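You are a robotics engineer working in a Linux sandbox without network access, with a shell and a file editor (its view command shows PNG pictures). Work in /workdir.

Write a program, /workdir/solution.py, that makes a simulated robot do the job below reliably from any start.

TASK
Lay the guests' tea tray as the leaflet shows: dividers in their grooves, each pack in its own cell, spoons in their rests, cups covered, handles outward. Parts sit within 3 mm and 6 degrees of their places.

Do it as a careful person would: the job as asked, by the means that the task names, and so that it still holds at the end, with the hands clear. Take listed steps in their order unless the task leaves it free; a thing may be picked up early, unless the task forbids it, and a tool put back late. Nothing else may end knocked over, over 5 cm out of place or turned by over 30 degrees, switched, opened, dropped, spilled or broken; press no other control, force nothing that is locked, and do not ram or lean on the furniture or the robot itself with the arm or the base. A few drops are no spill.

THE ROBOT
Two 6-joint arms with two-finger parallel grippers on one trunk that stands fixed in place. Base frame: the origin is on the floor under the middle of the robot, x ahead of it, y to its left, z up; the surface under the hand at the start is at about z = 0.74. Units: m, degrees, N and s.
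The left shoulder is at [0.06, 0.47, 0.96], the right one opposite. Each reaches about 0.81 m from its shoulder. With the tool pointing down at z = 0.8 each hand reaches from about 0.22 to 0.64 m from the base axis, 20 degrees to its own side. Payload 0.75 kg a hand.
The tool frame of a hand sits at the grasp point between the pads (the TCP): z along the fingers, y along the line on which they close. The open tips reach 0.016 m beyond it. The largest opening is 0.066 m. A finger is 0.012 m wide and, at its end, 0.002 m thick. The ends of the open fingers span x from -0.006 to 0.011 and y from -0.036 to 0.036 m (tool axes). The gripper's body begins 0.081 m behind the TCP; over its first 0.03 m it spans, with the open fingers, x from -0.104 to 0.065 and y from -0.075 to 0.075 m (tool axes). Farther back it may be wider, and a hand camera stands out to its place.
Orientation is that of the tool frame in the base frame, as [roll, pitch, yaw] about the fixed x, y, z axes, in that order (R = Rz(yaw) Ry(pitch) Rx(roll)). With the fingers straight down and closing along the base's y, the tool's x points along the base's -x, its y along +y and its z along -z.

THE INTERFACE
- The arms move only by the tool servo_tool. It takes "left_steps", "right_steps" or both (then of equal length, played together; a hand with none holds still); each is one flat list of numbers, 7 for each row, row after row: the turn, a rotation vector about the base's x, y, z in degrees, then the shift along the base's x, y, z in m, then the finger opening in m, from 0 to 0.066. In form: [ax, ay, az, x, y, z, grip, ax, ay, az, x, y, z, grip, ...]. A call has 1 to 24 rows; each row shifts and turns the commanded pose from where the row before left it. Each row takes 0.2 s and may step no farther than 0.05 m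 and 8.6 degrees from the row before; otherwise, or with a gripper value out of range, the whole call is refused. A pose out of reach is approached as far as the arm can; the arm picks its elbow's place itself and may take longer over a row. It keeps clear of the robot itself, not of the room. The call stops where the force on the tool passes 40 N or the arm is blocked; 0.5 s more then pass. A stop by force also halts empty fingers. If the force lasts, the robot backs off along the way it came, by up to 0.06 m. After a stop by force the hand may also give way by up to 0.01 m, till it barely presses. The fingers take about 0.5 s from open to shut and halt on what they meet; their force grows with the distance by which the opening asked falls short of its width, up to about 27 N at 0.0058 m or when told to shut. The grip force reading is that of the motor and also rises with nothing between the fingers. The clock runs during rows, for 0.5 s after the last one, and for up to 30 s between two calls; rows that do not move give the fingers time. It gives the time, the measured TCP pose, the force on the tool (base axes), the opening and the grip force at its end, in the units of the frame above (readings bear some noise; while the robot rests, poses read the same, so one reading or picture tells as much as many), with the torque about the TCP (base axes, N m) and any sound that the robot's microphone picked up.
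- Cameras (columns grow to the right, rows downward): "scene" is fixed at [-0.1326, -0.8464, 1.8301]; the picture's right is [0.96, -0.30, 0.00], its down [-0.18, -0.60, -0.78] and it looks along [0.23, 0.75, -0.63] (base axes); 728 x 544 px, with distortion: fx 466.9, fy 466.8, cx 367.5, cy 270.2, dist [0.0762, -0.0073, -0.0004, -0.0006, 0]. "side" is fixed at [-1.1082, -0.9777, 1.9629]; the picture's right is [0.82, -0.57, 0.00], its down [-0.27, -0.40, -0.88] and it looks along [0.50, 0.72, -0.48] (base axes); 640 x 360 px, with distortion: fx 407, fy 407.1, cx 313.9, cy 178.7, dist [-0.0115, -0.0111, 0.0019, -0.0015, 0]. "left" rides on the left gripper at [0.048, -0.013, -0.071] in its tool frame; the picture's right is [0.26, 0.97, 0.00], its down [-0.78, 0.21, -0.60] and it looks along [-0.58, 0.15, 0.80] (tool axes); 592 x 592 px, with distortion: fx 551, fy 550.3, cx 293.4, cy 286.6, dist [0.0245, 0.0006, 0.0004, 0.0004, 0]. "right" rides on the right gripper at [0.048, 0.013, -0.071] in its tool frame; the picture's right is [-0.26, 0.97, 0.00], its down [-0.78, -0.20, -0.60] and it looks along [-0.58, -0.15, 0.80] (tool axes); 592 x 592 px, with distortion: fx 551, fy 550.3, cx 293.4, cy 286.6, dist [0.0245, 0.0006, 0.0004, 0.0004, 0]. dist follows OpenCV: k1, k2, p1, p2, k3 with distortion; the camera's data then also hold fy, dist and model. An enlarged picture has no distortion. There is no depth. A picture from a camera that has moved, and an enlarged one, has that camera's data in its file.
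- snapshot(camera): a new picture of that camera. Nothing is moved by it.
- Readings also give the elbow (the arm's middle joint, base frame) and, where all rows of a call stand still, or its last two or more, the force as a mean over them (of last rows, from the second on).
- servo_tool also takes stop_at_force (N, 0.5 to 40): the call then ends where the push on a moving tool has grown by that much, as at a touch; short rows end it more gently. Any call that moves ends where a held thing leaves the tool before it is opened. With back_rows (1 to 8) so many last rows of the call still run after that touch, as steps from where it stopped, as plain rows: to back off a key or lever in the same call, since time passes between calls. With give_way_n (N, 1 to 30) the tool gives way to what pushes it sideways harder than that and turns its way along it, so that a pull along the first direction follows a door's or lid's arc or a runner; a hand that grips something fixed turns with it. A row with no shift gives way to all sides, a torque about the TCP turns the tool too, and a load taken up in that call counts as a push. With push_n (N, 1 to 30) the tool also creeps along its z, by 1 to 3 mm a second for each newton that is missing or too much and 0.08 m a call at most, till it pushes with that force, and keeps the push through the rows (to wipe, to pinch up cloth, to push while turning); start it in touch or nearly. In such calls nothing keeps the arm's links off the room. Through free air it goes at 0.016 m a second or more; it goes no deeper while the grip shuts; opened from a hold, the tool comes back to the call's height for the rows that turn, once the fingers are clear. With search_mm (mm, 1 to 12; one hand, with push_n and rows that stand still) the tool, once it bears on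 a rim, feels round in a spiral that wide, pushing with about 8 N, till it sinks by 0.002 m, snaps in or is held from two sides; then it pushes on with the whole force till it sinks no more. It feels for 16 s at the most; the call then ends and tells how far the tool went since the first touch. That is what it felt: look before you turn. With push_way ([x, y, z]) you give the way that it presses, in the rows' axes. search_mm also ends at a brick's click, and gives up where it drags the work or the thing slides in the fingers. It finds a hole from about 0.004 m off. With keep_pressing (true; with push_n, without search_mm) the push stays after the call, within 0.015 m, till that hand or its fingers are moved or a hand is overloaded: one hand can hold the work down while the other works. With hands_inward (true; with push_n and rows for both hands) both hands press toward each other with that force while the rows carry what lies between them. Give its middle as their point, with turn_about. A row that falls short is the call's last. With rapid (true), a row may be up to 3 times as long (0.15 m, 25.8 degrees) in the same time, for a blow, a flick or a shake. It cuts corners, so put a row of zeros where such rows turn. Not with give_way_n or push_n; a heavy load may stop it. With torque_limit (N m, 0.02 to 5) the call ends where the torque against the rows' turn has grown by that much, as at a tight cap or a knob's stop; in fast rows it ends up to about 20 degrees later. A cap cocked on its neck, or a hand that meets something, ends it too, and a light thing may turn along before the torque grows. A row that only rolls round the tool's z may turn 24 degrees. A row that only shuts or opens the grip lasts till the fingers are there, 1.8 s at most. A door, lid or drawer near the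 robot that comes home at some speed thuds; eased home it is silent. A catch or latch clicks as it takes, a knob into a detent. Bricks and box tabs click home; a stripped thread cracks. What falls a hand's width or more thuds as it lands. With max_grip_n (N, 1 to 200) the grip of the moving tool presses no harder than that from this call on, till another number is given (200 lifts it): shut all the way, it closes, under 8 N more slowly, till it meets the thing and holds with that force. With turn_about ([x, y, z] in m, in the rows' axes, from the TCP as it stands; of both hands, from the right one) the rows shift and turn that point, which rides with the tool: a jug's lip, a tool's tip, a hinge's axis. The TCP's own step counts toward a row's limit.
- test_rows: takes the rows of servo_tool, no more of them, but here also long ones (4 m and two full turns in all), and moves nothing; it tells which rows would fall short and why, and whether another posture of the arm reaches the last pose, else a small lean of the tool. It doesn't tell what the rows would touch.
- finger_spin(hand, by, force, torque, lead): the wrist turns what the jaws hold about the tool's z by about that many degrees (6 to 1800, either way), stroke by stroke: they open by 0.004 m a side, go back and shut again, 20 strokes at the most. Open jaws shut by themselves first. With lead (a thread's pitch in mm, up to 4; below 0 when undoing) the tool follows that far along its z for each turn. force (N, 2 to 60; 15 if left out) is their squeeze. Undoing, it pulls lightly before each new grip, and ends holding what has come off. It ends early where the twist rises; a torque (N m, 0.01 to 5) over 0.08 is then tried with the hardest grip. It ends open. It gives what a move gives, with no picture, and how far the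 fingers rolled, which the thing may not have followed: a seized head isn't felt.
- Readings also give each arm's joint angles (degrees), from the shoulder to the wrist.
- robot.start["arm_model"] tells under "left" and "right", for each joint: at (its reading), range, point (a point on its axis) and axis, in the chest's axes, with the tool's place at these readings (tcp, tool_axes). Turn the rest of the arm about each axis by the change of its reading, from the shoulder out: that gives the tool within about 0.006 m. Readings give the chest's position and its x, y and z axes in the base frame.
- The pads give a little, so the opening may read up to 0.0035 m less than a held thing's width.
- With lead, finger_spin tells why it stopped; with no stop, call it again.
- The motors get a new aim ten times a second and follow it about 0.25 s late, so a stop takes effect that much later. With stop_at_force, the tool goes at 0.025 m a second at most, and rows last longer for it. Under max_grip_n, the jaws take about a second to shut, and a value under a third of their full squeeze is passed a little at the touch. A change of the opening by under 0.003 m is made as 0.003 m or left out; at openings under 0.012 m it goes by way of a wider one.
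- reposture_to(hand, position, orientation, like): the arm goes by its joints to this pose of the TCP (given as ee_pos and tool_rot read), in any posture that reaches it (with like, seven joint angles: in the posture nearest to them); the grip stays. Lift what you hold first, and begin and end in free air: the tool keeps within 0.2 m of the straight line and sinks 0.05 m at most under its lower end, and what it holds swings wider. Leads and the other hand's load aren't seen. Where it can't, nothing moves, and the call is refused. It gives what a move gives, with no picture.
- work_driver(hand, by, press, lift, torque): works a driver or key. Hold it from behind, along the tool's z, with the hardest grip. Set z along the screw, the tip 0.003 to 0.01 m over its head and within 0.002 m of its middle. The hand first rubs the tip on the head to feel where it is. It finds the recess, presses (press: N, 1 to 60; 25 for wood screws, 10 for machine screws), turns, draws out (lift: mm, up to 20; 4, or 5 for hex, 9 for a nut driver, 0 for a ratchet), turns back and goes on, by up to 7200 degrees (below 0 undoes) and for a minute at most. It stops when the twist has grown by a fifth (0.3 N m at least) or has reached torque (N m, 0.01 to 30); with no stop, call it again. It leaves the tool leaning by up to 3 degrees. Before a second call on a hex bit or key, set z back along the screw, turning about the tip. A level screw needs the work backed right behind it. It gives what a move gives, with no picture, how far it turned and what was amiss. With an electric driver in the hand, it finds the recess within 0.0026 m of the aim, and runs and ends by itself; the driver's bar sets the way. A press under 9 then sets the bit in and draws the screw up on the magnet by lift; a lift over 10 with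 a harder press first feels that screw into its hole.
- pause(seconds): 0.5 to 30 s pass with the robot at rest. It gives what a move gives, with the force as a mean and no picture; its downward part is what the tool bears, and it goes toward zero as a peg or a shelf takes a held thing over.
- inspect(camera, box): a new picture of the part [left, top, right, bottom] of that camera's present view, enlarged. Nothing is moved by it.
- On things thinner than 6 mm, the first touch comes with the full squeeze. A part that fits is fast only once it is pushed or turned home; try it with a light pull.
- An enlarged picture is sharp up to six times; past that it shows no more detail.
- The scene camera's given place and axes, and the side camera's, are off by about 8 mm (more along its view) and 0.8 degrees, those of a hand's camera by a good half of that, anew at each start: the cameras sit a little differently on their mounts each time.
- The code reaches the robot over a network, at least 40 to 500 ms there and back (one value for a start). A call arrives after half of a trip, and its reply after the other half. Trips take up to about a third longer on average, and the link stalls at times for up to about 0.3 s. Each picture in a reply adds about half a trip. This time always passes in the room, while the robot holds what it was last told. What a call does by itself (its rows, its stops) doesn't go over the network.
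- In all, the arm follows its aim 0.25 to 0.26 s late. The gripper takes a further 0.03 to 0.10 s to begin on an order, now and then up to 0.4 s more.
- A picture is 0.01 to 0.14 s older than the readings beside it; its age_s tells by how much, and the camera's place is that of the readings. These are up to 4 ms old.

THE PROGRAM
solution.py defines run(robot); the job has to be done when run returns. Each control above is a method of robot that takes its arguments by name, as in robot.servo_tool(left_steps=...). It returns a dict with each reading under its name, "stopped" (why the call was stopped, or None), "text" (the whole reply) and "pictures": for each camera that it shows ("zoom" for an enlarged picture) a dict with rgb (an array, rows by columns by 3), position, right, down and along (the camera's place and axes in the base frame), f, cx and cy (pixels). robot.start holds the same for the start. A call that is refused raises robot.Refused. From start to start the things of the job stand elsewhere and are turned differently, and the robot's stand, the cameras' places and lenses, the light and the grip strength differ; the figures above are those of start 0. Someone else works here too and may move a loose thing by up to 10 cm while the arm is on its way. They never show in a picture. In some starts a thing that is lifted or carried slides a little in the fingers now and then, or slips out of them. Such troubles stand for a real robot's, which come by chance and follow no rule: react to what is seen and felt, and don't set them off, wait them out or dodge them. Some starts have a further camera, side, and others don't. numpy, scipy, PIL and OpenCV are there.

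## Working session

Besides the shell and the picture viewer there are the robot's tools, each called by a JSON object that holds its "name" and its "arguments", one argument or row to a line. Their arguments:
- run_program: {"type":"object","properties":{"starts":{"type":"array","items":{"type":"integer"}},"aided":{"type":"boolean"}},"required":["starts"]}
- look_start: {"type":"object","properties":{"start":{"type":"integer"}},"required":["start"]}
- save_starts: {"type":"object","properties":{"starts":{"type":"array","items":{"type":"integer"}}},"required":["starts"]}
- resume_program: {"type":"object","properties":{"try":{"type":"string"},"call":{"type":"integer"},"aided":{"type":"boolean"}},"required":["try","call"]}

Start 0 reads:
time_s: 0.0
left_ee_pos: [0.3239, 0.1403, 1.007]
left_tool_rot: [179.4, -0.6, 179.7]
left_ft_force: [-0.2, -0.1, 0.1]
left_ft_torque: [0.01, 0.03, 0.0]
left_width: 0.066
left_grip_force: 0.0
left_joint angles: [51.3, 13.3, 0.0, 82.7, 0.1, 84.9, 50.9]
left_elbow: [0.1391, 0.3709, 1.238]
right_ee_pos: [0.3714, -0.188, 0.9976]
right_tool_rot: [-179.5, -0.8, -179.9]
right_ft_force: [0.0, -0.4, 0.2]
right_ft_torque: [0.02, 0.0, 0.01]
right_width: 0.066
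right_grip_force: 0.1
right_joint angles: [42.1, 13.2, 0.0, 84.7, 0.2, 83.1, 41.9]
right_elbow: [0.1541, -0.3849, 1.238]
chest position: [0.0, 0.0001, 0.96]
chest axes: [[1.0, 0.0, 0.0], [0.0, 1.0, 0.0], [0.0, 0.0, 1.0]]
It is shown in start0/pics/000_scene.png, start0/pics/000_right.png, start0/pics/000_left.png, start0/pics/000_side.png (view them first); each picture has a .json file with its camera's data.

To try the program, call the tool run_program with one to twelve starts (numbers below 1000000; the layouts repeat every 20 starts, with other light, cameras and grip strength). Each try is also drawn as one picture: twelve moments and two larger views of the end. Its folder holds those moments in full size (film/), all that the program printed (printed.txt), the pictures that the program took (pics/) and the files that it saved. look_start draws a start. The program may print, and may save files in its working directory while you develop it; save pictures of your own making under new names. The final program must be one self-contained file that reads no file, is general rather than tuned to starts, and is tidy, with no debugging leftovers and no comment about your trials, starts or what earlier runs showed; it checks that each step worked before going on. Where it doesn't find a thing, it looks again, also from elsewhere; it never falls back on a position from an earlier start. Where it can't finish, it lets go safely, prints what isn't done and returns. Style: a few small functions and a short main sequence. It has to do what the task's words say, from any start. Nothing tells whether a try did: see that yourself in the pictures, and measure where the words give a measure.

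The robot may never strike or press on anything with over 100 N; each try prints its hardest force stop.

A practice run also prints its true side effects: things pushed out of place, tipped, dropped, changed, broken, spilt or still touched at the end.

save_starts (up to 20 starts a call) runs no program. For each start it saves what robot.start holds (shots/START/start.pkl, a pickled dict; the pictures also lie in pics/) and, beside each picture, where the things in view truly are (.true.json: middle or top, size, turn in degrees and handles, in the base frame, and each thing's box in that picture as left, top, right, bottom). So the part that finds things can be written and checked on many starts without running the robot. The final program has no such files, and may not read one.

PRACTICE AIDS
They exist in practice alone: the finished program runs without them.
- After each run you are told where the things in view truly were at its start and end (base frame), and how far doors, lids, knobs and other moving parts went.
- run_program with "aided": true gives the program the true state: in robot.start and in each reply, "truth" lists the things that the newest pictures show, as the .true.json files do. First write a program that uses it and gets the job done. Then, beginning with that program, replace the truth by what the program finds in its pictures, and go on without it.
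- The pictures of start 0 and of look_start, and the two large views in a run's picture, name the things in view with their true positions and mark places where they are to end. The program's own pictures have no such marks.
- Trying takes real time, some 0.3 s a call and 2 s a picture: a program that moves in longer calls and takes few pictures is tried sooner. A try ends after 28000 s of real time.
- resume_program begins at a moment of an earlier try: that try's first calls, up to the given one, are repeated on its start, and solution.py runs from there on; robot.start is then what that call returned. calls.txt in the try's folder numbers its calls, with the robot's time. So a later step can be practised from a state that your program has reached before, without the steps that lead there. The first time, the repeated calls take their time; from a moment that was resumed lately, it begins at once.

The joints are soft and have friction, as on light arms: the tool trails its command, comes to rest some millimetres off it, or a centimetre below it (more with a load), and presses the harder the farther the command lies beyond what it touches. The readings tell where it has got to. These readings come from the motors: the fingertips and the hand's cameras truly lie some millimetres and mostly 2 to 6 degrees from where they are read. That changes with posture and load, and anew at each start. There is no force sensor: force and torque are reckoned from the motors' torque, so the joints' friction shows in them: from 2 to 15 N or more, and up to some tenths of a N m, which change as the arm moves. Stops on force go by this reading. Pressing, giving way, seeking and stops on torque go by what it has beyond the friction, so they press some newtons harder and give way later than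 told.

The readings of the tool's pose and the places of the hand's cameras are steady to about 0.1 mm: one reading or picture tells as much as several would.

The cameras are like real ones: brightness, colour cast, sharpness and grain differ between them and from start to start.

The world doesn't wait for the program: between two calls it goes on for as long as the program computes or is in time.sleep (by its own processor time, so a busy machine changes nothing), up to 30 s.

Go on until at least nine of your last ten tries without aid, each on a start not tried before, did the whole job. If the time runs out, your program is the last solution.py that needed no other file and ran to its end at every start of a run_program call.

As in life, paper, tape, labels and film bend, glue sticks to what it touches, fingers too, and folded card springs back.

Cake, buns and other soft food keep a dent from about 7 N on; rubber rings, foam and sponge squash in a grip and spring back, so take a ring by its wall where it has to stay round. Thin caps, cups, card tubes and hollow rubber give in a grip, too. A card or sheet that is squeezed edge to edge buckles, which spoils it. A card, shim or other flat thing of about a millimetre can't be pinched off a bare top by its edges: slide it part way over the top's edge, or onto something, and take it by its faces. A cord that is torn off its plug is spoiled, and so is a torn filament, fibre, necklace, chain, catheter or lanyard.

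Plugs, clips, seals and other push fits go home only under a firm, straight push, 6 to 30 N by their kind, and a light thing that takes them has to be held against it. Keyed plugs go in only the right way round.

```bash
cd /workdir; ls -laR . | head -50; cat start0/pics/*.json; nproc; free -g; python3 -V; pip list 2>/dev/null
```

```text
.:
total 16
drwxr-xr-x  4 agent agent 4096 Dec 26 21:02 .
drwxr-xr-x 22 root  root  4096 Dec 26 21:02 ..
drwxr-xr-x  2 agent agent 4096 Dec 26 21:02 pics
drwxr-xr-x  3 agent agent 4096 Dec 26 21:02 start0

./pics:
total 8
drwxr-xr-x 2 agent agent 4096 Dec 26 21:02 .
drwxr-xr-x 4 agent agent 4096 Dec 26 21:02 ..

./start0:
total 12
drwxr-xr-x 3 agent agent 4096 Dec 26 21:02 .
drwxr-xr-x 4 agent agent 4096 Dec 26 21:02 ..
drwxr-xr-x 2 agent agent 4096 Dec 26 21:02 pics

./start0/pics:
total 1760
drwxr-xr-x 2 agent agent   4096 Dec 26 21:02 .
drwxr-xr-x 3 agent agent   4096 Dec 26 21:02 ..
-rw-r--r-- 1 agent agent    274 Jan  1  1970 000_left.json
-rw-r--r-- 1 agent agent 445209 Jan  1  1970 000_left.png
-rw-r--r-- 1 agent agent    276 Jan  1  1970 000_right.json
-rw-r--r-- 1 agent agent 409738 Jan  1  1970 000_right.png
-rw-r--r-- 1 agent agent    280 Jan  1  1970 000_scene.json
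-rw-r--r-- 1 agent agent 606643 Jan  1  1970 000_scene.png
-rw-r--r-- 1 agent agent    280 Jan  1  1970 000_side.json
-rw-r--r-- 1 agent agent 305381 Jan  1  1970 000_side.png
{"position": [0.2771, 0.1276, 1.0792], "right": [-0.251, 0.9679, 0.0129], "down": [0.7835, 0.1954, 0.5898], "along": [0.5684, 0.1581, -0.8074], "f": 551.0, "cx": 293.4, "cy": 286.6, "fy": 550.3, "dist": [0.0245, 0.0006, 0.0004, 0.0004, 0], "model": "radial", "age_s": 0.029}{"position": [0.3245, -0.174, 1.0698], "right": [0.2536, 0.9673, -0.0127], "down": [0.785, -0.1981, 0.5871], "along": [0.5653, -0.1589, -0.8094], "f": 551.0, "cx": 293.4, "cy": 286.6, "fy": 550.3, "dist": [0.0245, 0.0006, 0.0004, 0.0004, 0], "model": "radial", "age_s": 0.031}{"position": [-0.1326, -0.8464, 1.8301], "right": [0.9553, -0.2955, 0.0], "down": [-0.1847, -0.5971, -0.7806], "along": [0.2307, 0.7457, -0.6251], "f": 466.9, "cx": 367.5, "cy": 270.2, "fy": 466.8, "dist": [0.0762, -0.0073, -0.0004, -0.0006, 0], "model": "radial", "age_s": 0.045}{"position": [-1.1082, -0.9777, 1.9629], "right": [0.8236, -0.5672, 0.0], "down": [-0.2745, -0.3985, -0.8751], "along": [0.4964, 0.7207, -0.4839], "f": 407.0, "cx": 313.9, "cy": 178.7, "fy": 407.1, "dist": [-0.0115, -0.0111, 0.0019, -0.0015, 0], "model": "radial", "age_s": 0.025}2
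               total        used        free      shared  buff/cache   available
Mem:               3           0           3           0           0           3
Swap:              0           0           0
Python 3.13.15
```

View /workdir/start0/pics/000_scene.png

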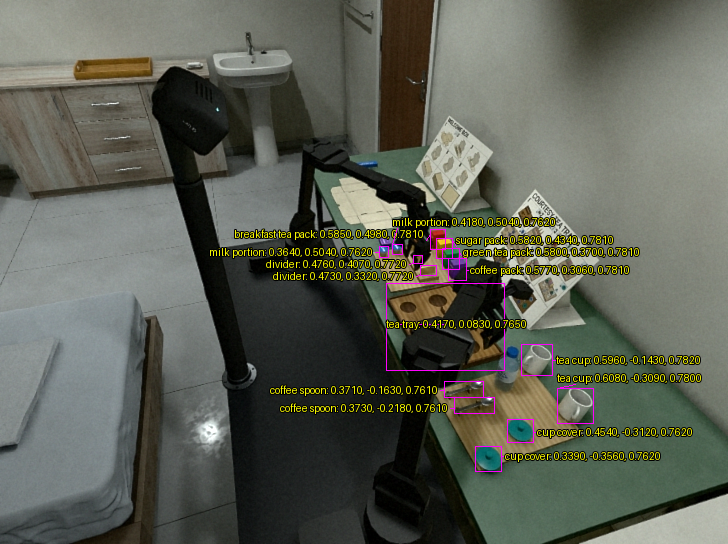

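View /workdir/start0/pics/000_right.png

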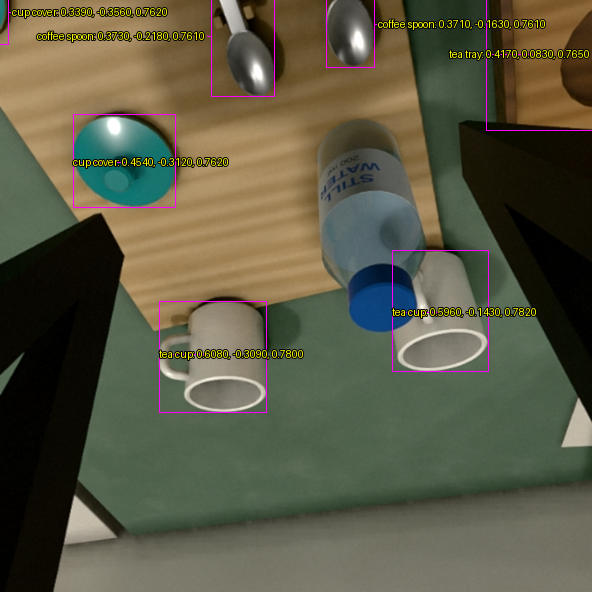

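View /workdir/start0/pics/000_left.png

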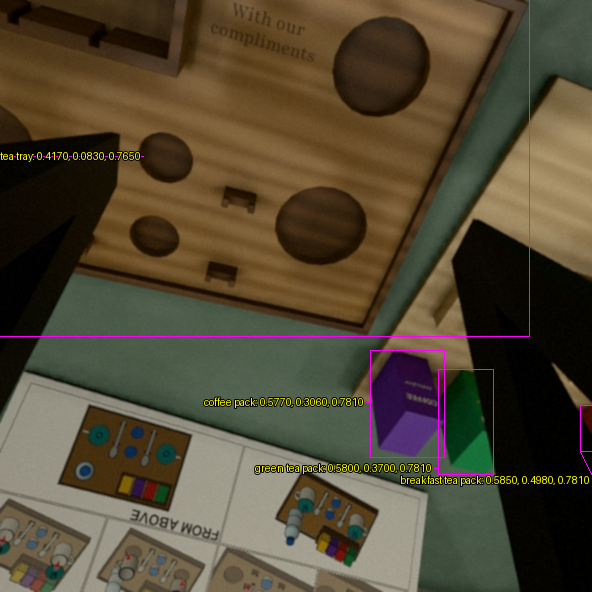

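View /workdir/start0/pics/000_side.png

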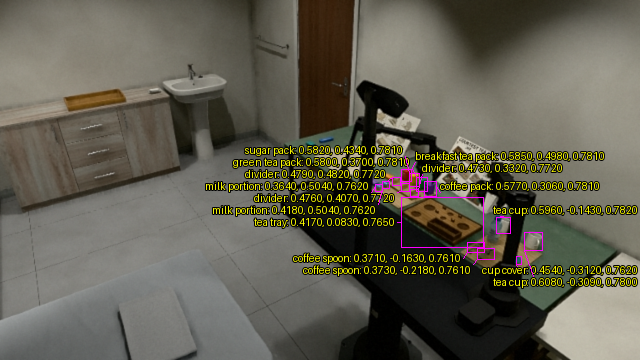

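{"name": "save_starts", "arguments": {
  "starts": [0,1,2,3,4,5,6,7,8,9,10,11,12,13,14,15,16,17,18,19]
}}

```text
shots/0: start.pkl, pics/000_scene.true.json, pics/000_right.true.json, pics/000_left.true.json, pics/000_side.true.json
shots/1: start.pkl, pics/000_scene.true.json, pics/000_right.true.json, pics/000_left.true.json, pics/000_side.true.json
shots/2: start.pkl, pics/000_scene.true.json, pics/000_right.true.json, pics/000_left.true.json, pics/000_side.true.json
shots/3: start.pkl, pics/000_scene.true.json, pics/000_right.true.json, pics/000_left.true.json, pics/000_side.true.json
shots/4: start.pkl, pics/000_scene.true.json, pics/000_right.true.json, pics/000_left.true.json, pics/000_side.true.json
shots/5: start.pkl, pics/000_scene.true.json, pics/000_right.true.json, pics/000_left.true.json, pics/000_side.true.json
shots/6: start.pkl, pics/000_scene.true.json, pics/000_right.true.json, pics/000_left.true.json, pics/000_side.true.json
shots/7: start.pkl, pics/000_scene.true.json, pics/000_right.true.json, pics/000_left.true.json, pics/000_side.true.json
shots/8: start.pkl, pics/000_scene.true.json, pics/000_right.true.json, pics/000_left.true.json, pics/000_side.true.json
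shots/9: start.pkl, pics/000_scene.true.json, pics/000_right.true.json, pics/000_left.true.json, pics/000_side.true.json
shots/10: start.pkl, pics/000_scene.true.json, pics/000_right.true.json, pics/000_left.true.json, pics/000_side.true.json
shots/11: start.pkl, pics/000_scene.true.json, pics/000_right.true.json, pics/000_left.true.json, pics/000_side.true.json
shots/12: start.pkl, pics/000_scene.true.json, pics/000_right.true.json, pics/000_left.true.json, pics/000_side.true.json
shots/13: start.pkl, pics/000_scene.true.json, pics/000_right.true.json, pics/000_left.true.json, pics/000_side.true.json
shots/14: start.pkl, pics/000_scene.true.json, pics/000_right.true.json, pics/000_left.true.json, pics/000_side.true.json
shots/15: start.pkl, pics/000_scene.true.json, pics/000_right.true.json, pics/000_left.true.json, pics/000_side.true.json
shots/16: start.pkl, pics/000_scene.true.json, pics/000_right.true.json, pics/000_left.true.json, pics/000_side.true.json
shots/17: start.pkl, pics/000_scene.true.json, pics/000_right.true.json, pics/000_left.true.json, pics/000_side.true.json
shots/18: start.pkl, pics/000_scene.true.json, pics/000_right.true.json, pics/000_left.true.json, pics/000_side.true.json
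shots/19: start.pkl, pics/000_scene.true.json, pics/000_right.true.json, pics/000_left.true.json, pics/000_side.true.json
```

```bash
cd /workdir; ls shots/0 shots/0/pics; cat shots/0/pics/000_scene.true.json; echo; python3 -c "
import pickle
d=pickle.load(open('shots/0/start.pkl','rb'))
for k,v in d.items():
    if k=='pictures':
        for c,p in v.items(): print(c,{a:(b if a!='rgb' else b.shape) for a,b in p.items()})
    else: print(k,repr(v))
"; python3 -c "
import cv2,scipy,numpy,PIL;print(cv2.__version__,scipy.__version__,numpy.__version__,PIL.__version__)
import importlib
for m in ['matplotlib','sklearn','torch','numba','mujoco','skimage']:
    try: importlib.import_module(m);print(m,'ok')
    except Exception as e: print(m,'no')
"; which gcc g++ cc
```

```text
shots/0:
pics
start.pkl

shots/0/pics:
000_left.json
000_left.png
000_left.true.json
000_right.json
000_right.png
000_right.true.json
000_scene.json
000_scene.png
000_scene.true.json
000_side.json
000_side.png
000_side.true.json
{"time_s": 0.0, "things": [{"name": "tea tray", "centre": [0.417, 0.083, 0.765], "size": [0.34, 0.24, 0.05], "yaw": 92.0, "tilt": 0, "foot_top_z": [0.74, 0.79], "box": [386, 283, 504, 370]}, {"name": "divider", "centre": [0.479, 0.482, 0.772], "size": [0.004, 0.057, 0.048], "yaw": -93.0, "tilt": 0, "foot_top_z": [0.748, 0.796]}, {"name": "divider", "centre": [0.476, 0.407, 0.772], "size": [0.004, 0.057, 0.048], "yaw": -93.0, "tilt": 0, "foot_top_z": [0.748, 0.796], "box": [413, 255, 422, 263]}, {"name": "divider", "centre": [0.473, 0.332, 0.772], "size": [0.004, 0.057, 0.048], "yaw": -93.0, "tilt": 0, "foot_top_z": [0.748, 0.796], "box": [420, 265, 436, 275]}, {"name": "green tea pack", "centre": [0.58, 0.37, 0.781], "size": [0.032, 0.048, 0.066], "yaw": -93.0, "tilt": 0, "foot_top_z":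 [0.748, 0.814], "box": [442, 248, 459, 269]}, {"name": "breakfast tea pack", "centre": [0.585, 0.498, 0.781], "size": [0.032, 0.048, 0.066], "yaw": -93.0, "tilt": 0, "foot_top_z": [0.748, 0.814], "box": [430, 229, 445, 249]}, {"name": "coffee pack", "centre": [0.577, 0.306, 0.781], "size": [0.032, 0.048, 0.066], "yaw": -93.0, "tilt": 0, "foot_top_z": [0.748, 0.814], "box": [448, 258, 466, 280]}, {"name": "sugar pack", "centre": [0.582, 0.434, 0.781], "size": [0.032, 0.048, 0.066], "yaw": -93.0, "tilt": 0, "foot_top_z": [0.748, 0.814], "box": [436, 238, 452, 258]}, {"name": "tea cup", "centre": [0.596, -0.143, 0.782], "size": [0.083, 0.06, 0.066], "yaw": -169.0, "tilt": 16, "foot_top_z": [0.738, 0.826], "box": [521, 344, 552, 375]}, {"name": "cup cover", "centre": [0.454, -0.312, 0.762], "size": [0.062, 0.062, 0.029], "yaw": -30.0, "tilt": 0, "foot_top_z": [0.748, 0.777], "box": [507, 419, 533, 442]}, {"name": "milk portion", "centre": [0.364, 0.504, 0.762], "size": [0.037, 0.037, 0.027], "yaw": 95.0, "tilt": 0, "foot_top_z": [0.748, 0.775], "box": [379, 246, 388, 257]}, {"name": "coffee spoon", "centre": [0.371, -0.163, 0.761], "size": [0.024, 0.116, 0.005], "yaw": -88.0, "tilt": 0, "foot_top_z": [0.759, 0.763], "box": [444, 381, 483, 397]}, {"name": "tea cup", "centre": [0.608, -0.309, 0.78], "size": [0.083, 0.06, 0.066], "yaw": -131.0, "tilt": 14, "foot_top_z": [0.736, 0.825], "box": [557, 388, 593, 423]}, {"name": "cup cover", "centre": [0.339, -0.356, 0.762], "size": [0.062, 0.062, 0.029], "yaw": -2.0, "tilt": 0, "foot_top_z": [0.748, 0.777], "box": [475, 446, 501, 471]}, {"name": "milk portion", "centre": [0.418, 0.504, 0.762], "size": [0.037, 0.037, 0.027], "yaw": -87.0, "tilt": 0, "foot_top_z": [0.748, 0.775], "box": [392, 244, 402, 254]}, {"name": "coffee spoon",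 "centre": [0.373, -0.218, 0.761], "size": [0.024, 0.116, 0.005], "yaw": -88.0, "tilt": 0, "foot_top_z": [0.759, 0.763], "box": [454, 397, 494, 413]}]}
stopped None
text 'time_s: 0.0\nleft_ee_pos: [0.3239, 0.1403, 1.007]\nleft_tool_rot: [179.4, -0.6, 179.7]\nleft_ft_force: [-0.2, -0.1, 0.1]\nleft_ft_torque: [0.01, 0.03, 0.0]\nleft_width: 0.066\nleft_grip_force: 0.0\nleft_joint angles: [51.3, 13.3, 0.0, 82.7, 0.1, 84.9, 50.9]\nleft_elbow: [0.1391, 0.3709, 1.238]\nright_ee_pos: [0.3714, -0.188, 0.9976]\nright_tool_rot: [-179.5, -0.8, -179.9]\nright_ft_force: [0.0, -0.4, 0.2]\nright_ft_torque: [0.02, 0.0, 0.01]\nright_width: 0.066\nright_grip_force: 0.1\nright_joint angles: [42.1, 13.2, 0.0, 84.7, 0.2, 83.1, 41.9]\nright_elbow: [0.1541, -0.3849, 1.238]\nchest position: [0.0, 0.0001, 0.96]\nchest axes: [[1.0, 0.0, 0.0], [0.0, 1.0, 0.0], [0.0, 0.0, 1.0]]'
time_s 0.0
left_ee_pos [0.3239, 0.1403, 1.007]
left_tool_rot [179.4, -0.6, 179.7]
left_ft_force [-0.2, -0.1, 0.1]
left_ft_torque [0.01, 0.03, 0.0]
left_width 0.066
left_grip_force 0.0
left_joint angles [51.3, 13.3, 0.0, 82.7, 0.1, 84.9, 50.9]
left_elbow [0.1391, 0.3709, 1.238]
right_ee_pos [0.3714, -0.188, 0.9976]
right_tool_rot [-179.5, -0.8, -179.9]
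right_ft_force [0.0, -0.4, 0.2]
right_ft_torque [0.02, 0.0, 0.01]
right_width 0.066
right_grip_force 0.1
right_joint angles [42.1, 13.2, 0.0, 84.7, 0.2, 83.1, 41.9]
right_elbow [0.1541, -0.3849, 1.238]
chest position [0.0, 0.0001, 0.96]
chest axes [[1.0, 0.0, 0.0], [0.0, 1.0, 0.0], [0.0, 0.0, 1.0]]
scene {'position': array([-0.1326, -0.8464,  1.8301]), 'right': array([ 0.9553, -0.2955,  0.    ]), 'down': array([-0.1847, -0.5971, -0.7806]), 'along': array([ 0.2307,  0.7457, -0.6251]), 'f': 466.9, 'cx': 367.5, 'cy': 270.2, 'fy': 466.8, 'dist': array([ 0.0762, -0.0073, -0.0004, -0.0006,  0.    ]), 'model': 'radial', 'age_s': 0.045, 'rgb': (544, 728, 3)}
right {'position': array([ 0.3245, -0.174 ,  1.0698]), 'right': array([ 0.2536,  0.9673, -0.0127]), 'down': array([ 0.785 , -0.1981,  0.5871]), 'along': array([ 0.5653, -0.1589, -0.8094]), 'f': 551.0, 'cx': 293.4, 'cy': 286.6, 'fy': 550.3, 'dist': array([0.0245, 0.0006, 0.0004, 0.0004, 0.    ]), 'model': 'radial', 'age_s': 0.031, 'rgb': (592, 592, 3)}
left {'position': array([0.2771, 0.1276, 1.0792]), 'right': array([-0.251 ,  0.9679,  0.0129]), 'down': array([0.7835, 0.1954, 0.5898]), 'along': array([ 0.5684,  0.1581, -0.8074]), 'f': 551.0, 'cx': 293.4, 'cy': 286.6, 'fy': 550.3, 'dist': array([0.0245, 0.0006, 0.0004, 0.0004, 0.    ]), 'model': 'radial', 'age_s': 0.029, 'rgb': (592, 592, 3)}
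side {'position': array([-1.1082, -0.9777,  1.9629]), 'right': array([ 0.8236, -0.5672,  0.    ]), 'down': array([-0.2745, -0.3985, -0.8751]), 'along': array([ 0.4964,  0.7207, -0.4839]), 'f': 407.0, 'cx': 313.9, 'cy': 178.7, 'fy': 407.1, 'dist': array([-0.0115, -0.0111,  0.0019, -0.0015,  0.    ]), 'model': 'radial', 'age_s': 0.025, 'rgb': (360, 640, 3)}
arm_model {'left': {'at': [51.29, 13.3, 0.0, 82.71, 0.13, 84.88, 50.93], 'range': [[-175.0, 175.0], [-104.0, 70.0], [0.0, 0.0], [2.0, 178.0], [-175.0, 175.0], [-105.0, 126.0], [-175.0, 175.0]], 'point': [[0.06, 0.47, -0.048], [0.06, 0.47, 0.0], [0.06, 0.47, 0.0], [0.1394, 0.3709, 0.2783], [0.2638, 0.2157, 0.2573], [0.326, 0.1381, 0.2468], [0.3248, 0.1392, 0.1421]], 'axis': [[0.0, 0.0, -1.0], [0.7803, 0.6254, 0.0], [0.0, 0.0, 0.0], [0.7803, 0.6254, 0.0], [-0.622, 0.776, 0.1047], [0.7801, 0.6256, -0.0023], [0.0115, -0.0107, 0.9999]], 'slides': [False, False, False, False, False, False, False], 'tcp': [0.3238, 0.1403, 0.0471], 'tool_axes': [[-0.9999, 0.0051, 0.0107], [0.0052, 0.9999, 0.0106], [-0.0107, 0.0107, -0.9999]]}, 'right': {'at': [42.08, 13.19, 0.0, 84.65, 0.17, 83.13, 41.86], 'range': [[-175.0, 175.0], [-104.0, 70.0], [0.0, 0.0], [2.0, 178.0], [-175.0, 175.0], [-105.0, 126.0], [-175.0, 175.0]], 'point': [[0.06, -0.47, -0.048], [0.06, -0.47, 0.0], [0.06, -0.47, 0.0], [0.1539, -0.3853, 0.2785], [0.3009, -0.2525, 0.2512], [0.3745, -0.1861, 0.2375], [0.3729, -0.1871, 0.1328]], 'axis': [[0.0, 0.0, 1.0], [-0.6701, 0.7423, 0.0], [0.0, 0.0, 0.0], [-0.6701, 0.7423, 0.0], [0.7353, 0.6638, -0.1366], [-0.6698, 0.7425, 0.0029], [-0.0147, -0.0093, -0.9998]], 'slides': [False, False, False, False, False, False, False], 'tcp': [0.3716, -0.188, 0.0378], 'tool_axes': [[-0.9999, -0.0025, 0.0139], [-0.0027, 1.0, -0.0093], [-0.0139, -0.0093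, -0.9999]]}}
4.12.0 1.16.1 2.3.5 12.3.0
matplotlib no
sklearn no
torch no
numba no
mujoco ok
skimage nowhich: no gcc in (/usr/local/sbin:/usr/local/bin:/usr/sbin:/usr/bin:/sbin:/bin)
which: no g++ in (/usr/local/sbin:/usr/local/bin:/usr/sbin:/usr/bin:/sbin:/bin)
which: no cc in (/usr/local/sbin:/usr/local/bin:/usr/sbin:/usr/bin:/sbin:/bin)
```

```bash
cd /workdir; mkdir -p tmp; cat > tmp/tab.py <<'E'
import json,pickle,glob
for s in range(20):
    th={}
    d=pickle.load(open(f'shots/{s}/start.pkl','rb'))
    T=json.load(open(f'shots/{s}/pics/000_scene.true.json'))['things']
    print('==',s,d['left_ee_pos'],d['right_ee_pos'],d['chest position'],list(d['pictures']), d['arm_model']['left']['point'][1])
    for t in T:
        print('   ',t['name'],t['centre'],t['yaw'],t['tilt'] or '', t['size'] if s<3 else '',end=';')
    print()
E
python3 tmp/tab.py
```

```text
== 0 [0.3239, 0.1403, 1.007] [0.3714, -0.188, 0.9976] [0.0, 0.0001, 0.96] ['scene', 'right', 'left', 'side'] [0.06, 0.47, 0.0]
    tea tray [0.417, 0.083, 0.765] 92.0  [0.34, 0.24, 0.05];    divider [0.479, 0.482, 0.772] -93.0  [0.004, 0.057, 0.048];    divider [0.476, 0.407, 0.772] -93.0  [0.004, 0.057, 0.048];    divider [0.473, 0.332, 0.772] -93.0  [0.004, 0.057, 0.048];    green tea pack [0.58, 0.37, 0.781] -93.0  [0.032, 0.048, 0.066];    breakfast tea pack [0.585, 0.498, 0.781] -93.0  [0.032, 0.048, 0.066];    coffee pack [0.577, 0.306, 0.781] -93.0  [0.032, 0.048, 0.066];    sugar pack [0.582, 0.434, 0.781] -93.0  [0.032, 0.048, 0.066];    tea cup [0.596, -0.143, 0.782] -169.0 16 [0.083, 0.06, 0.066];    cup cover [0.454, -0.312, 0.762] -30.0  [0.062, 0.062, 0.029];    milk portion [0.364, 0.504, 0.762] 95.0  [0.037, 0.037, 0.027];    coffee spoon [0.371, -0.163, 0.761] -88.0  [0.024, 0.116, 0.005];    tea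 cup [0.608, -0.309, 0.78] -131.0 14 [0.083, 0.06, 0.066];    cup cover [0.339, -0.356, 0.762] -2.0  [0.062, 0.062, 0.029];    milk portion [0.418, 0.504, 0.762] -87.0  [0.037, 0.037, 0.027];    coffee spoon [0.373, -0.218, 0.761] -88.0  [0.024, 0.116, 0.005];
== 1 [0.2728, 0.0945, 1.0702] [0.326, -0.1356, 1.0594] [-0.0002, -0.0002, 0.9599] ['scene', 'right', 'left', 'side'] [0.06, 0.47, 0.0]
    tea tray [0.414, 0.092, 0.765] -90.0  [0.34, 0.24, 0.05];    divider [0.458, 0.477, 0.772] -90.0  [0.004, 0.057, 0.048];    divider [0.458, 0.402, 0.772] -90.0  [0.004, 0.057, 0.048];    divider [0.458, 0.327, 0.772] -90.0  [0.004, 0.057, 0.048];    green tea pack [0.563, 0.37, 0.781] -90.0  [0.032, 0.048, 0.066];    breakfast tea pack [0.556, 0.452, 0.781] -166.0  [0.032, 0.048, 0.066];    coffee pack [0.651, 0.257, 0.756] -101.0 90 [0.032, 0.048, 0.066];    sugar pack [0.665, 0.416, 0.756] 161.0 90 [0.032, 0.048, 0.066];    tea cup [0.616, -0.168, 0.781] 19.0  [0.083, 0.06, 0.066];    cup cover [0.457, -0.308, 0.762] -115.0  [0.062, 0.062, 0.029];    milk portion [0.391, 0.483, 0.762] -4.0  [0.037, 0.037, 0.027];    coffee spoon [0.386, -0.147, 0.761] -91.0  [0.024, 0.116, 0.005];    tea cup [0.568, -0.288, 0.781] -91.0  [0.083, 0.06, 0.066];    cup cover [0.347, -0.308, 0.762] -115.0  [0.062, 0.062, 0.029];    milk portion [0.277, 0.387, 0.756] 83.0 81 [0.037, 0.037, 0.027];    coffee spoon [0.385, -0.202, 0.761] -91.0  [0.024, 0.116, 0.005];
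== 2 [0.3223, 0.1455, 1.0042] [0.2774, -0.0787, 1.0408] [-0.0, -0.0001, 0.96] ['scene', 'right', 'left', 'side'] [0.06, 0.47, 0.0]
    tea tray [0.47, 0.125, 0.765] -97.0  [0.34, 0.24, 0.05];    divider [0.459, 0.53, 0.772] -90.0  [0.004, 0.057, 0.048];    divider [0.459, 0.455, 0.772] -90.0  [0.004, 0.057, 0.048];    divider [0.459, 0.38, 0.772] -90.0  [0.004, 0.057, 0.048];    green tea pack [0.564, 0.423, 0.781] -90.0  [0.032, 0.048, 0.066];    breakfast tea pack [0.564, 0.551, 0.781] -90.0  [0.032, 0.048, 0.066];    coffee pack [0.594, 0.367, 0.781] -59.0  [0.032, 0.048, 0.066];    sugar pack [0.564, 0.487, 0.781] -90.0  [0.032, 0.048, 0.066];    tea cup [0.569, -0.124, 0.781] -90.0  [0.083, 0.06, 0.066];    cup cover [0.508, -0.265, 0.762] -94.0  [0.062, 0.062, 0.029];    milk portion [0.318, 0.393, 0.762] -128.0  [0.037, 0.037, 0.027];    coffee spoon [0.384, -0.105, 0.761] -90.0  [0.024, 0.116, 0.005];    tea cup [0.615, -0.307, 0.781] 163.0 13 [0.083, 0.06, 0.066];    cup cover [0.328, -0.274, 0.762] -76.0  [0.062, 0.062, 0.029];    milk portion [0.338, 0.605, 0.756] 178.0 81 [0.037, 0.037, 0.027];    coffee spoon [0.384, -0.16, 0.761] -90.0  [0.024, 0.116, 0.005];
== 3 [0.3289, 0.1278, 0.9857] [0.3625, -0.2055, 1.0069] [-0.0, -0.0001, 0.9601] ['scene', 'right', 'left', 'side'] [0.06, 0.47, 0.0]
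    tea tray [0.488, 0.031, 0.765] 178.0  ;    divider [0.458, 0.488, 0.772] -92.0  ;    divider [0.455, 0.413, 0.772] -92.0  ;    divider [0.452, 0.338, 0.772] -92.0  ;    green tea pack [0.559, 0.378, 0.781] -92.0  ;    breakfast tea pack [0.563, 0.506, 0.781] -92.0  ;    coffee pack [0.572, 0.311, 0.781] 42.0  ;    sugar pack [0.6, 0.44, 0.781] 36.0  ;    tea cup [0.596, -0.164, 0.781] 28.0  ;    cup cover [0.455, -0.305, 0.762] -90.0  ;    milk portion [0.433, 0.262, 0.756] 173.0 81 ;    coffee spoon [0.366, -0.145, 0.761] -90.0  ;    tea cup [0.566, -0.302, 0.781] 49.0  ;    cup cover [0.364, -0.286, 0.762] -24.0  ;    milk portion [0.316, 0.36, 0.762] -59.0  ;    coffee spoon [0.366, -0.2, 0.761] -90.0  ;
== 4 [0.3271, 0.1341, 1.0162] [0.2695, -0.1037, 1.0694] [0.0, -0.0001, 0.96] ['scene', 'right', 'left', 'side'] [0.06, 0.47, 0.0]
    tea tray [0.58, 0.136, 0.765] -86.0  ;    divider [0.508, 0.536, 0.772] -90.0  ;    divider [0.508, 0.461, 0.772] -90.0  ;    divider [0.508, 0.386, 0.772] -90.0  ;    green tea pack [0.669, 0.433, 0.779] -48.0 16 ;    breakfast tea pack [0.675, 0.577, 0.778] 129.0 12 ;    coffee pack [0.613, 0.365, 0.781] -90.0  ;    sugar pack [0.613, 0.493, 0.781] -90.0  ;    tea cup [0.639, -0.15, 0.781] -141.0 15 ;    cup cover [0.522, -0.288, 0.762] -89.0  ;    milk portion [0.572, 0.425, 0.762] -106.0  ;    coffee spoon [0.406, -0.126, 0.761] -84.0  ;    tea cup [0.621, -0.302, 0.781] 69.0  ;    cup cover [0.377, -0.299, 0.762] 173.0  ;    milk portion [0.38, 0.577, 0.762] -44.0  ;    coffee spoon [0.412, -0.181, 0.761] -84.0  ;
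== 5 [0.3195, 0.1499, 1.0403] [0.3256, -0.1357, 1.026] [-0.0001, 0.0002, 0.9601] ['scene', 'right', 'left', 'side'] [0.06, 0.47, 0.0]
    tea tray [0.52, 0.106, 0.765] -10.0  ;    divider [0.513, 0.479, 0.772] -93.0  ;    divider [0.51, 0.405, 0.772] -93.0  ;    divider [0.506, 0.33, 0.772] -93.0  ;    green tea pack [0.613, 0.368, 0.781] -93.0  ;    breakfast tea pack [0.619, 0.496, 0.781] -93.0  ;    coffee pack [0.61, 0.304, 0.781] -93.0  ;    sugar pack [0.616, 0.432, 0.781] -93.0  ;    tea cup [0.647, -0.115, 0.78] -52.0 13 ;    cup cover [0.481, -0.297, 0.762] -13.0  ;    milk portion [0.33, 0.443, 0.756] 128.0 81 ;    coffee spoon [0.427, -0.142, 0.761] -93.0  ;    tea cup [0.612, -0.352, 0.781] -62.0  ;    cup cover [0.378, -0.355, 0.761] 76.0 20 ;    milk portion [0.364, 0.359, 0.762] -152.0  ;    coffee spoon [0.424, -0.197, 0.761] -93.0  ;
== 6 [0.3746, 0.1847, 1.0198] [0.3428, -0.0783, 1.0055] [-0.0001, -0.0, 0.9598] ['scene', 'right', 'left', 'side'] [0.06, 0.47, 0.0]
    tea tray [0.378, 0.139, 0.765] -90.0  ;    divider [0.423, 0.532, 0.772] -93.0  ;    divider [0.418, 0.458, 0.772] -93.0  ;    divider [0.414, 0.383, 0.772] -93.0  ;    green tea pack [0.551, 0.417, 0.781] -9.0  ;    breakfast tea pack [0.529, 0.547, 0.781] -93.0  ;    coffee pack [0.574, 0.34, 0.779] 108.0 15 ;    sugar pack [0.525, 0.483, 0.781] -93.0  ;    tea cup [0.565, -0.121, 0.781] -99.0  ;    cup cover [0.43, -0.287, 0.762] 82.0  ;    coffee spoon [0.345, -0.098, 0.761] -97.0  ;    tea cup [0.527, -0.261, 0.781] 4.0  ;    cup cover [0.317, -0.305, 0.762] 40.0  ;    milk portion [0.295, 0.407, 0.762] -5.0  ;    coffee spoon [0.339, -0.153, 0.761] -97.0  ;    sealed water bottle [0.443, -0.161, 0.819] -97.0  ;
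== 7 [0.3381, 0.1008, 1.0042] [0.395, -0.331, 1.0615] [0.0001, -0.0001, 0.96] ['scene', 'right', 'left', 'side'] [0.06, 0.47, 0.0]
    tea tray [0.466, -0.016, 0.765] -176.0  ;    divider [0.495, 0.387, 0.772] -92.0  ;    divider [0.492, 0.312, 0.772] -92.0  ;    divider [0.49, 0.237, 0.772] -92.0  ;    green tea pack [0.596, 0.276, 0.781] -92.0  ;    breakfast tea pack [0.594, 0.407, 0.781] 173.0  ;    coffee pack [0.593, 0.201, 0.781] -137.0  ;    sugar pack [0.599, 0.34, 0.781] -92.0  ;    tea cup [0.616, -0.279, 0.781] 42.0  ;    cup cover [0.485, -0.42, 0.762] -90.0  ;    milk portion [0.404, 0.397, 0.762] -177.0  ;    coffee spoon [0.394, -0.26, 0.761] -90.0  ;    tea cup [0.585, -0.421, 0.781] -103.0  ;    cup cover [0.354, -0.462, 0.762] -137.0  ;    milk portion [0.377, 0.206, 0.762] 100.0  ;    coffee spoon [0.394, -0.315, 0.761] -90.0  ;
== 8 [0.3385, 0.0987, 1.0339] [0.2598, -0.1268, 1.0749] [0.0, -0.0, 0.96] ['scene', 'right', 'left', 'side'] [0.06, 0.47, 0.0]
    tea tray [0.513, 0.022, 0.765] -90.0  ;    divider [0.458, 0.435, 0.772] -92.0  ;    divider [0.456, 0.36, 0.772] -92.0  ;    divider [0.454, 0.285, 0.772] -92.0  ;    green tea pack [0.602, 0.31, 0.781] -146.0  ;    breakfast tea pack [0.577, 0.46, 0.781] 3.0  ;    coffee pack [0.582, 0.237, 0.781] 3.0  ;    sugar pack [0.581, 0.39, 0.781] -100.0  ;    tea cup [0.554, -0.23, 0.781] -94.0  ;    cup cover [0.422, -0.418, 0.761] 95.0 20 ;    milk portion [0.394, 0.374, 0.762] 86.0  ;    coffee spoon [0.371, -0.199, 0.761] -94.0  ;    tea cup [0.558, -0.411, 0.781] -159.0  ;    cup cover [0.317, -0.413, 0.761] 117.0 19 ;    milk portion [0.523, 0.386, 0.762] 176.0  ;    coffee spoon [0.368, -0.254, 0.761] -94.0  ;
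== 9 [0.3364, 0.1055, 1.0247] [0.3451, -0.2339, 1.0292] [0.0001, -0.0, 0.9599] ['scene', 'right', 'left', 'side'] [0.06, 0.47, 0.0]
    tea tray [0.521, 0.043, 0.765] 176.0  ;    divider [0.509, 0.43, 0.772] -90.0  ;    divider [0.509, 0.355, 0.772] -90.0  ;    divider [0.509, 0.28, 0.772] -90.0  ;    green tea pack [0.638, 0.324, 0.781] 75.0  ;    breakfast tea pack [0.632, 0.464, 0.781] -55.0  ;    coffee pack [0.642, 0.236, 0.781] 115.0  ;    sugar pack [0.614, 0.387, 0.781] -90.0  ;    tea cup [0.625, -0.223, 0.781] -85.0  ;    cup cover [0.556, -0.411, 0.762] -50.0  ;    milk portion [0.408, 0.469, 0.762] -15.0  ;    coffee spoon [0.439, -0.22, 0.761] -85.0  ;    tea cup [0.67, -0.327, 0.781] 33.0  ;    cup cover [0.38, -0.356, 0.762] 1.0  ;    milk portion [0.401, 0.353, 0.762] 134.0  ;    coffee spoon [0.444, -0.275, 0.761] -85.0  ;
== 10 [0.3433, 0.0789, 0.9785] [0.3373, -0.2451, 1.0437] [-0.0001, 0.0, 0.9602] ['scene', 'right', 'left', 'side'] [0.06, 0.47, 0.0]
    tea tray [0.479, -0.02, 0.765] -90.0  ;    divider [0.453, 0.382, 0.772] -87.0  ;    divider [0.458, 0.307, 0.772] -87.0  ;    divider [0.462, 0.232, 0.772] -87.0  ;    green tea pack [0.658, 0.273, 0.756] 166.0 90 ;    breakfast tea pack [0.557, 0.409, 0.781] -87.0  ;    coffee pack [0.572, 0.199, 0.781] -75.0  ;    sugar pack [0.56, 0.345, 0.781] -87.0  ;    tea cup [0.624, -0.253, 0.778] 84.0 14 ;    cup cover [0.452, -0.382, 0.762] -6.0  ;    milk portion [0.315, 0.311, 0.762] -64.0  ;    coffee spoon [0.384, -0.255, 0.761] -90.0  ;    tea cup [0.562, -0.394, 0.781] -25.0  ;    cup cover [0.324, -0.454, 0.762] 175.0  ;    milk portion [0.378, 0.291, 0.762] 95.0  ;    coffee spoon [0.384, -0.31, 0.761] -90.0  ;
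== 11 [0.2839, 0.0472, 1.0768] [0.3477, -0.2305, 1.0708] [0.0001, 0.0, 0.9599] ['scene', 'right', 'left', 'side'] [0.06, 0.47, 0.0]
    tea tray [0.516, -0.023, 0.765] -89.0  ;    divider [0.509, 0.38, 0.772] -90.0  ;    divider [0.509, 0.305, 0.772] -90.0  ;    divider [0.509, 0.23, 0.772] -90.0  ;    green tea pack [0.614, 0.273, 0.781] -90.0  ;    breakfast tea pack [0.648, 0.441, 0.778] -3.0 16 ;    coffee pack [0.642, 0.203, 0.781] -109.0  ;    sugar pack [0.614, 0.337, 0.781] -90.0  ;    tea cup [0.674, -0.262, 0.779] -139.0 11 ;    cup cover [0.538, -0.417, 0.762] -86.0  ;    milk portion [0.346, 0.342, 0.758] -179.0 21 ;    coffee spoon [0.438, -0.263, 0.761] -86.0  ;    tea cup [0.62, -0.441, 0.781] 95.0  ;    cup cover [0.453, -0.45, 0.762] -87.0  ;    milk portion [0.415, 0.336, 0.762] -127.0  ;    coffee spoon [0.441, -0.318, 0.761] -86.0  ;
== 12 [0.4374, 0.239, 0.9782] [0.2815, -0.0624, 1.0361] [-0.0003, 0.0001, 0.96] ['scene', 'right', 'left', 'side'] [0.06, 0.47, 0.0]
    tea tray [0.488, 0.129, 0.765] -92.0  ;    divider [0.415, 0.536, 0.772] -87.0  ;    divider [0.419, 0.461, 0.772] -87.0  ;    divider [0.422, 0.386, 0.772] -87.0  ;    green tea pack [0.525, 0.434, 0.781] -87.0  ;    breakfast tea pack [0.608, 0.595, 0.756] -68.0 90 ;    coffee pack [0.563, 0.374, 0.781] 170.0  ;    sugar pack [0.522, 0.498, 0.781] -87.0  ;    tea cup [0.571, -0.206, 0.78] 103.0 15 ;    cup cover [0.436, -0.245, 0.762] 10.0  ;    milk portion [0.35, 0.552, 0.762] -70.0  ;    coffee spoon [0.341, -0.113, 0.761] -93.0  ;    tea cup [0.557, -0.299, 0.781] -5.0  ;    cup cover [0.295, -0.303, 0.762] -6.0  ;    milk portion [0.286, 0.425, 0.762] 27.0  ;    coffee spoon [0.339, -0.168, 0.761] -93.0  ;
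== 13 [0.3698, 0.1934, 1.0218] [0.3343, -0.1121, 1.0319] [-0.0, -0.0001, 0.9601] ['scene', 'right', 'left', 'side'] [0.06, 0.47, 0.0]
    tea tray [0.481, 0.082, 0.765] -87.0  ;    divider [0.459, 0.48, 0.772] -90.0  ;    divider [0.459, 0.405, 0.772] -90.0  ;    divider [0.459, 0.33, 0.772] -90.0  ;    green tea pack [0.598, 0.378, 0.781] -70.0  ;    breakfast tea pack [0.664, 0.49, 0.756] 178.0 90 ;    coffee pack [0.564, 0.309, 0.781] -90.0  ;    sugar pack [0.556, 0.461, 0.781] -171.0  ;    tea cup [0.604, -0.229, 0.781] -132.0  ;    cup cover [0.44, -0.313, 0.762] 60.0  ;    milk portion [0.296, 0.309, 0.758] 87.0 22 ;    coffee spoon [0.402, -0.156, 0.761] -92.0  ;    tea cup [0.623, -0.327, 0.781] 0.0  ;    cup cover [0.336, -0.371, 0.761] -53.0 19 ;    milk portion [0.345, 0.403, 0.762] -35.0  ;    coffee spoon [0.4, -0.211, 0.761] -92.0  ;
== 14 [0.328, 0.13, 0.9993] [0.2723, -0.0954, 1.0711] [-0.0001, 0.0001, 0.96] ['scene', 'right', 'left', 'side'] [0.06, 0.47, 0.0]
    tea tray [0.526, 0.089, 0.765] -94.0  ;    divider [0.459, 0.48, 0.772] -90.0  ;    divider [0.459, 0.405, 0.772] -90.0  ;    divider [0.459, 0.33, 0.772] -90.0  ;    green tea pack [0.564, 0.373, 0.781] -90.0  ;    breakfast tea pack [0.588, 0.524, 0.781] 143.0  ;    coffee pack [0.564, 0.309, 0.781] -90.0  ;    sugar pack [0.596, 0.428, 0.781] 86.0  ;    tea cup [0.572, -0.171, 0.781] -177.0  ;    cup cover [0.449, -0.362, 0.762] -140.0  ;    milk portion [0.326, 0.454, 0.762] -68.0  ;    coffee spoon [0.359, -0.176, 0.761] -86.0  ;    tea cup [0.581, -0.351, 0.781] -53.0  ;    cup cover [0.301, -0.358, 0.762] 87.0  ;    milk portion [0.389, 0.364, 0.762] 167.0  ;    coffee spoon [0.362, -0.231, 0.761] -86.0  ;
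== 15 [0.3318, 0.1191, 1.0018] [0.3148, -0.1597, 1.0731] [0.0001, 0.0, 0.96] ['scene', 'right', 'left', 'side'] [0.06, 0.47, 0.0]
    tea tray [0.481, 0.082, 0.765] -97.0  ;    divider [0.459, 0.48, 0.772] -90.0  ;    divider [0.459, 0.405, 0.772] -90.0  ;    divider [0.459, 0.33, 0.772] -90.0  ;    green tea pack [0.564, 0.373, 0.781] -90.0  ;    breakfast tea pack [0.62, 0.522, 0.779] -45.0 16 ;    coffee pack [0.564, 0.309, 0.781] -90.0  ;    sugar pack [0.575, 0.443, 0.781] 56.0  ;    tea cup [0.591, -0.25, 0.781] 33.0  ;    cup cover [0.466, -0.309, 0.762] 0.0  ;    milk portion [0.354, 0.484, 0.762] -136.0  ;    coffee spoon [0.382, -0.159, 0.761] -95.0  ;    tea cup [0.611, -0.366, 0.777] 33.0 16 ;    cup cover [0.375, -0.336, 0.762] 0.0  ;    milk portion [0.296, 0.382, 0.758] -3.0 22 ;    coffee spoon [0.378, -0.214, 0.761] -95.0  ;
== 16 [0.3219, 0.1447, 1.0033] [0.2719, -0.0972, 1.0711] [0.0001, 0.0002, 0.96] ['scene', 'right', 'left', 'side'] [0.06, 0.47, 0.0]
    tea tray [0.459, 0.083, 0.765] -88.0  ;    divider [0.459, 0.48, 0.772] -90.0  ;    divider [0.459, 0.405, 0.772] -90.0  ;    divider [0.459, 0.33, 0.772] -90.0  ;    green tea pack [0.574, 0.374, 0.781] -144.0  ;    breakfast tea pack [0.564, 0.501, 0.781] -90.0  ;    coffee pack [0.603, 0.301, 0.781] 135.0  ;    sugar pack [0.564, 0.437, 0.781] -90.0  ;    tea cup [0.577, -0.199, 0.781] -85.0  ;    cup cover [0.455, -0.309, 0.762] -88.0  ;    milk portion [0.317, 0.462, 0.762] 179.0  ;    coffee spoon [0.36, -0.152, 0.761] -88.0  ;    tea cup [0.561, -0.359, 0.781] -133.0  ;    cup cover [0.323, -0.293, 0.762] -124.0  ;    milk portion [0.28, 0.316, 0.756] -88.0 81 ;    coffee spoon [0.362, -0.207, 0.761] -88.0  ;
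== 17 [0.2709, 0.1017, 1.0573] [0.4047, -0.2599, 0.9936] [0.0001, 0.0, 0.9598] ['scene', 'right', 'left', 'side'] [0.06, 0.47, 0.0]
    tea tray [0.454, 0.024, 0.765] -89.0  ;    divider [0.471, 0.438, 0.772] -90.0  ;    divider [0.471, 0.363, 0.772] -90.0  ;    divider [0.471, 0.288, 0.772] -90.0  ;    green tea pack [0.576, 0.331, 0.781] -90.0  ;    breakfast tea pack [0.576, 0.459, 0.781] -90.0  ;    coffee pack [0.576, 0.267, 0.781] -90.0  ;    sugar pack [0.576, 0.395, 0.781] -90.0  ;    tea cup [0.583, -0.298, 0.781] 31.0  ;    cup cover [0.469, -0.382, 0.762] -93.0  ;    milk portion [0.368, 0.432, 0.762] 98.0  ;    coffee spoon [0.389, -0.217, 0.761] -93.0  ;    tea cup [0.564, -0.43, 0.781] -145.0  ;    cup cover [0.325, -0.341, 0.762] -72.0  ;    milk portion [0.344, 0.355, 0.762] 149.0  ;    coffee spoon [0.385, -0.272, 0.761] -93.0  ;
== 18 [0.3354, 0.1092, 1.0446] [0.3562, -0.2176, 1.0694] [-0.0, -0.0, 0.96] ['scene', 'right', 'left', 'side'] [0.06, 0.47, 0.0]
    tea tray [0.457, 0.02, 0.765] -86.0  ;    divider [0.459, 0.43, 0.772] -90.0  ;    divider [0.459, 0.355, 0.772] -90.0  ;    divider [0.459, 0.28, 0.772] -90.0  ;    green tea pack [0.564, 0.323, 0.781] -90.0  ;    breakfast tea pack [0.619, 0.519, 0.756] 52.0 90 ;    coffee pack [0.582, 0.25, 0.781] 171.0  ;    sugar pack [0.59, 0.415, 0.781] -66.0  ;    tea cup [0.569, -0.224, 0.781] -90.0  ;    cup cover [0.474, -0.365, 0.762] -90.0  ;    milk portion [0.31, 0.444, 0.762] -22.0  ;    coffee spoon [0.384, -0.205, 0.761] -90.0  ;    tea cup [0.59, -0.357, 0.781] -162.0  ;    cup cover [0.37, -0.422, 0.761] 79.0 19 ;    milk portion [0.277, 0.249, 0.756] -49.0 81 ;    coffee spoon [0.384, -0.26, 0.761] -90.0  ;
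== 19 [0.3303, 0.1253, 1.0547] [0.2616, -0.1228, 1.0797] [0.0, -0.0001, 0.9598] ['scene', 'right', 'left', 'side'] [0.06, 0.47, 0.0]
    tea tray [0.465, 0.086, 0.765] -87.0  ;    divider [0.502, 0.476, 0.772] -90.0  ;    divider [0.502, 0.401, 0.772] -90.0  ;    divider [0.501, 0.326, 0.772] -90.0  ;    green tea pack [0.606, 0.369, 0.781] -90.0  ;    breakfast tea pack [0.503, 0.542, 0.777] 179.0 12 ;    coffee pack [0.606, 0.305, 0.781] -90.0  ;    sugar pack [0.607, 0.433, 0.781] -90.0  ;    tea cup [0.628, -0.173, 0.781] -86.0  ;    cup cover [0.5, -0.336, 0.762] 147.0  ;    milk portion [0.359, 0.489, 0.762] 89.0  ;    coffee spoon [0.442, -0.168, 0.761] -86.0  ;    tea cup [0.655, -0.296, 0.781] 53.0  ;    cup cover [0.393, -0.299, 0.762] 52.0  ;    milk portion [0.419, 0.304, 0.762] 83.0  ;    coffee spoon [0.446, -0.223, 0.761] -86.0  ;
```

```bash
cd /workdir; cat > tmp/mont.py <<'E'
import pickle,cv2,numpy as np
ims=[]
for s in range(20):
    d=pickle.load(open(f'shots/{s}/start.pkl','rb'))
    im=d['pictures']['scene']['rgb'][:,:,::-1].copy()
    cv2.putText(im,str(s),(10,30),0,1,(0,255,255),2)
    ims.append(cv2.resize(im,(485,362),interpolation=cv2.INTER_AREA))
for k in range(2):
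    a=ims[k*12:(k+1)*12]
    while len(a)<12:a.append(a[0]*0)
    cv2.imwrite(f'tmp/m{k}.png',np.vstack([np.hstack(a[i*4:i*4+4]) for i in range(3)]))
E
python3 tmp/mont.py
```

```text
(no output)
```

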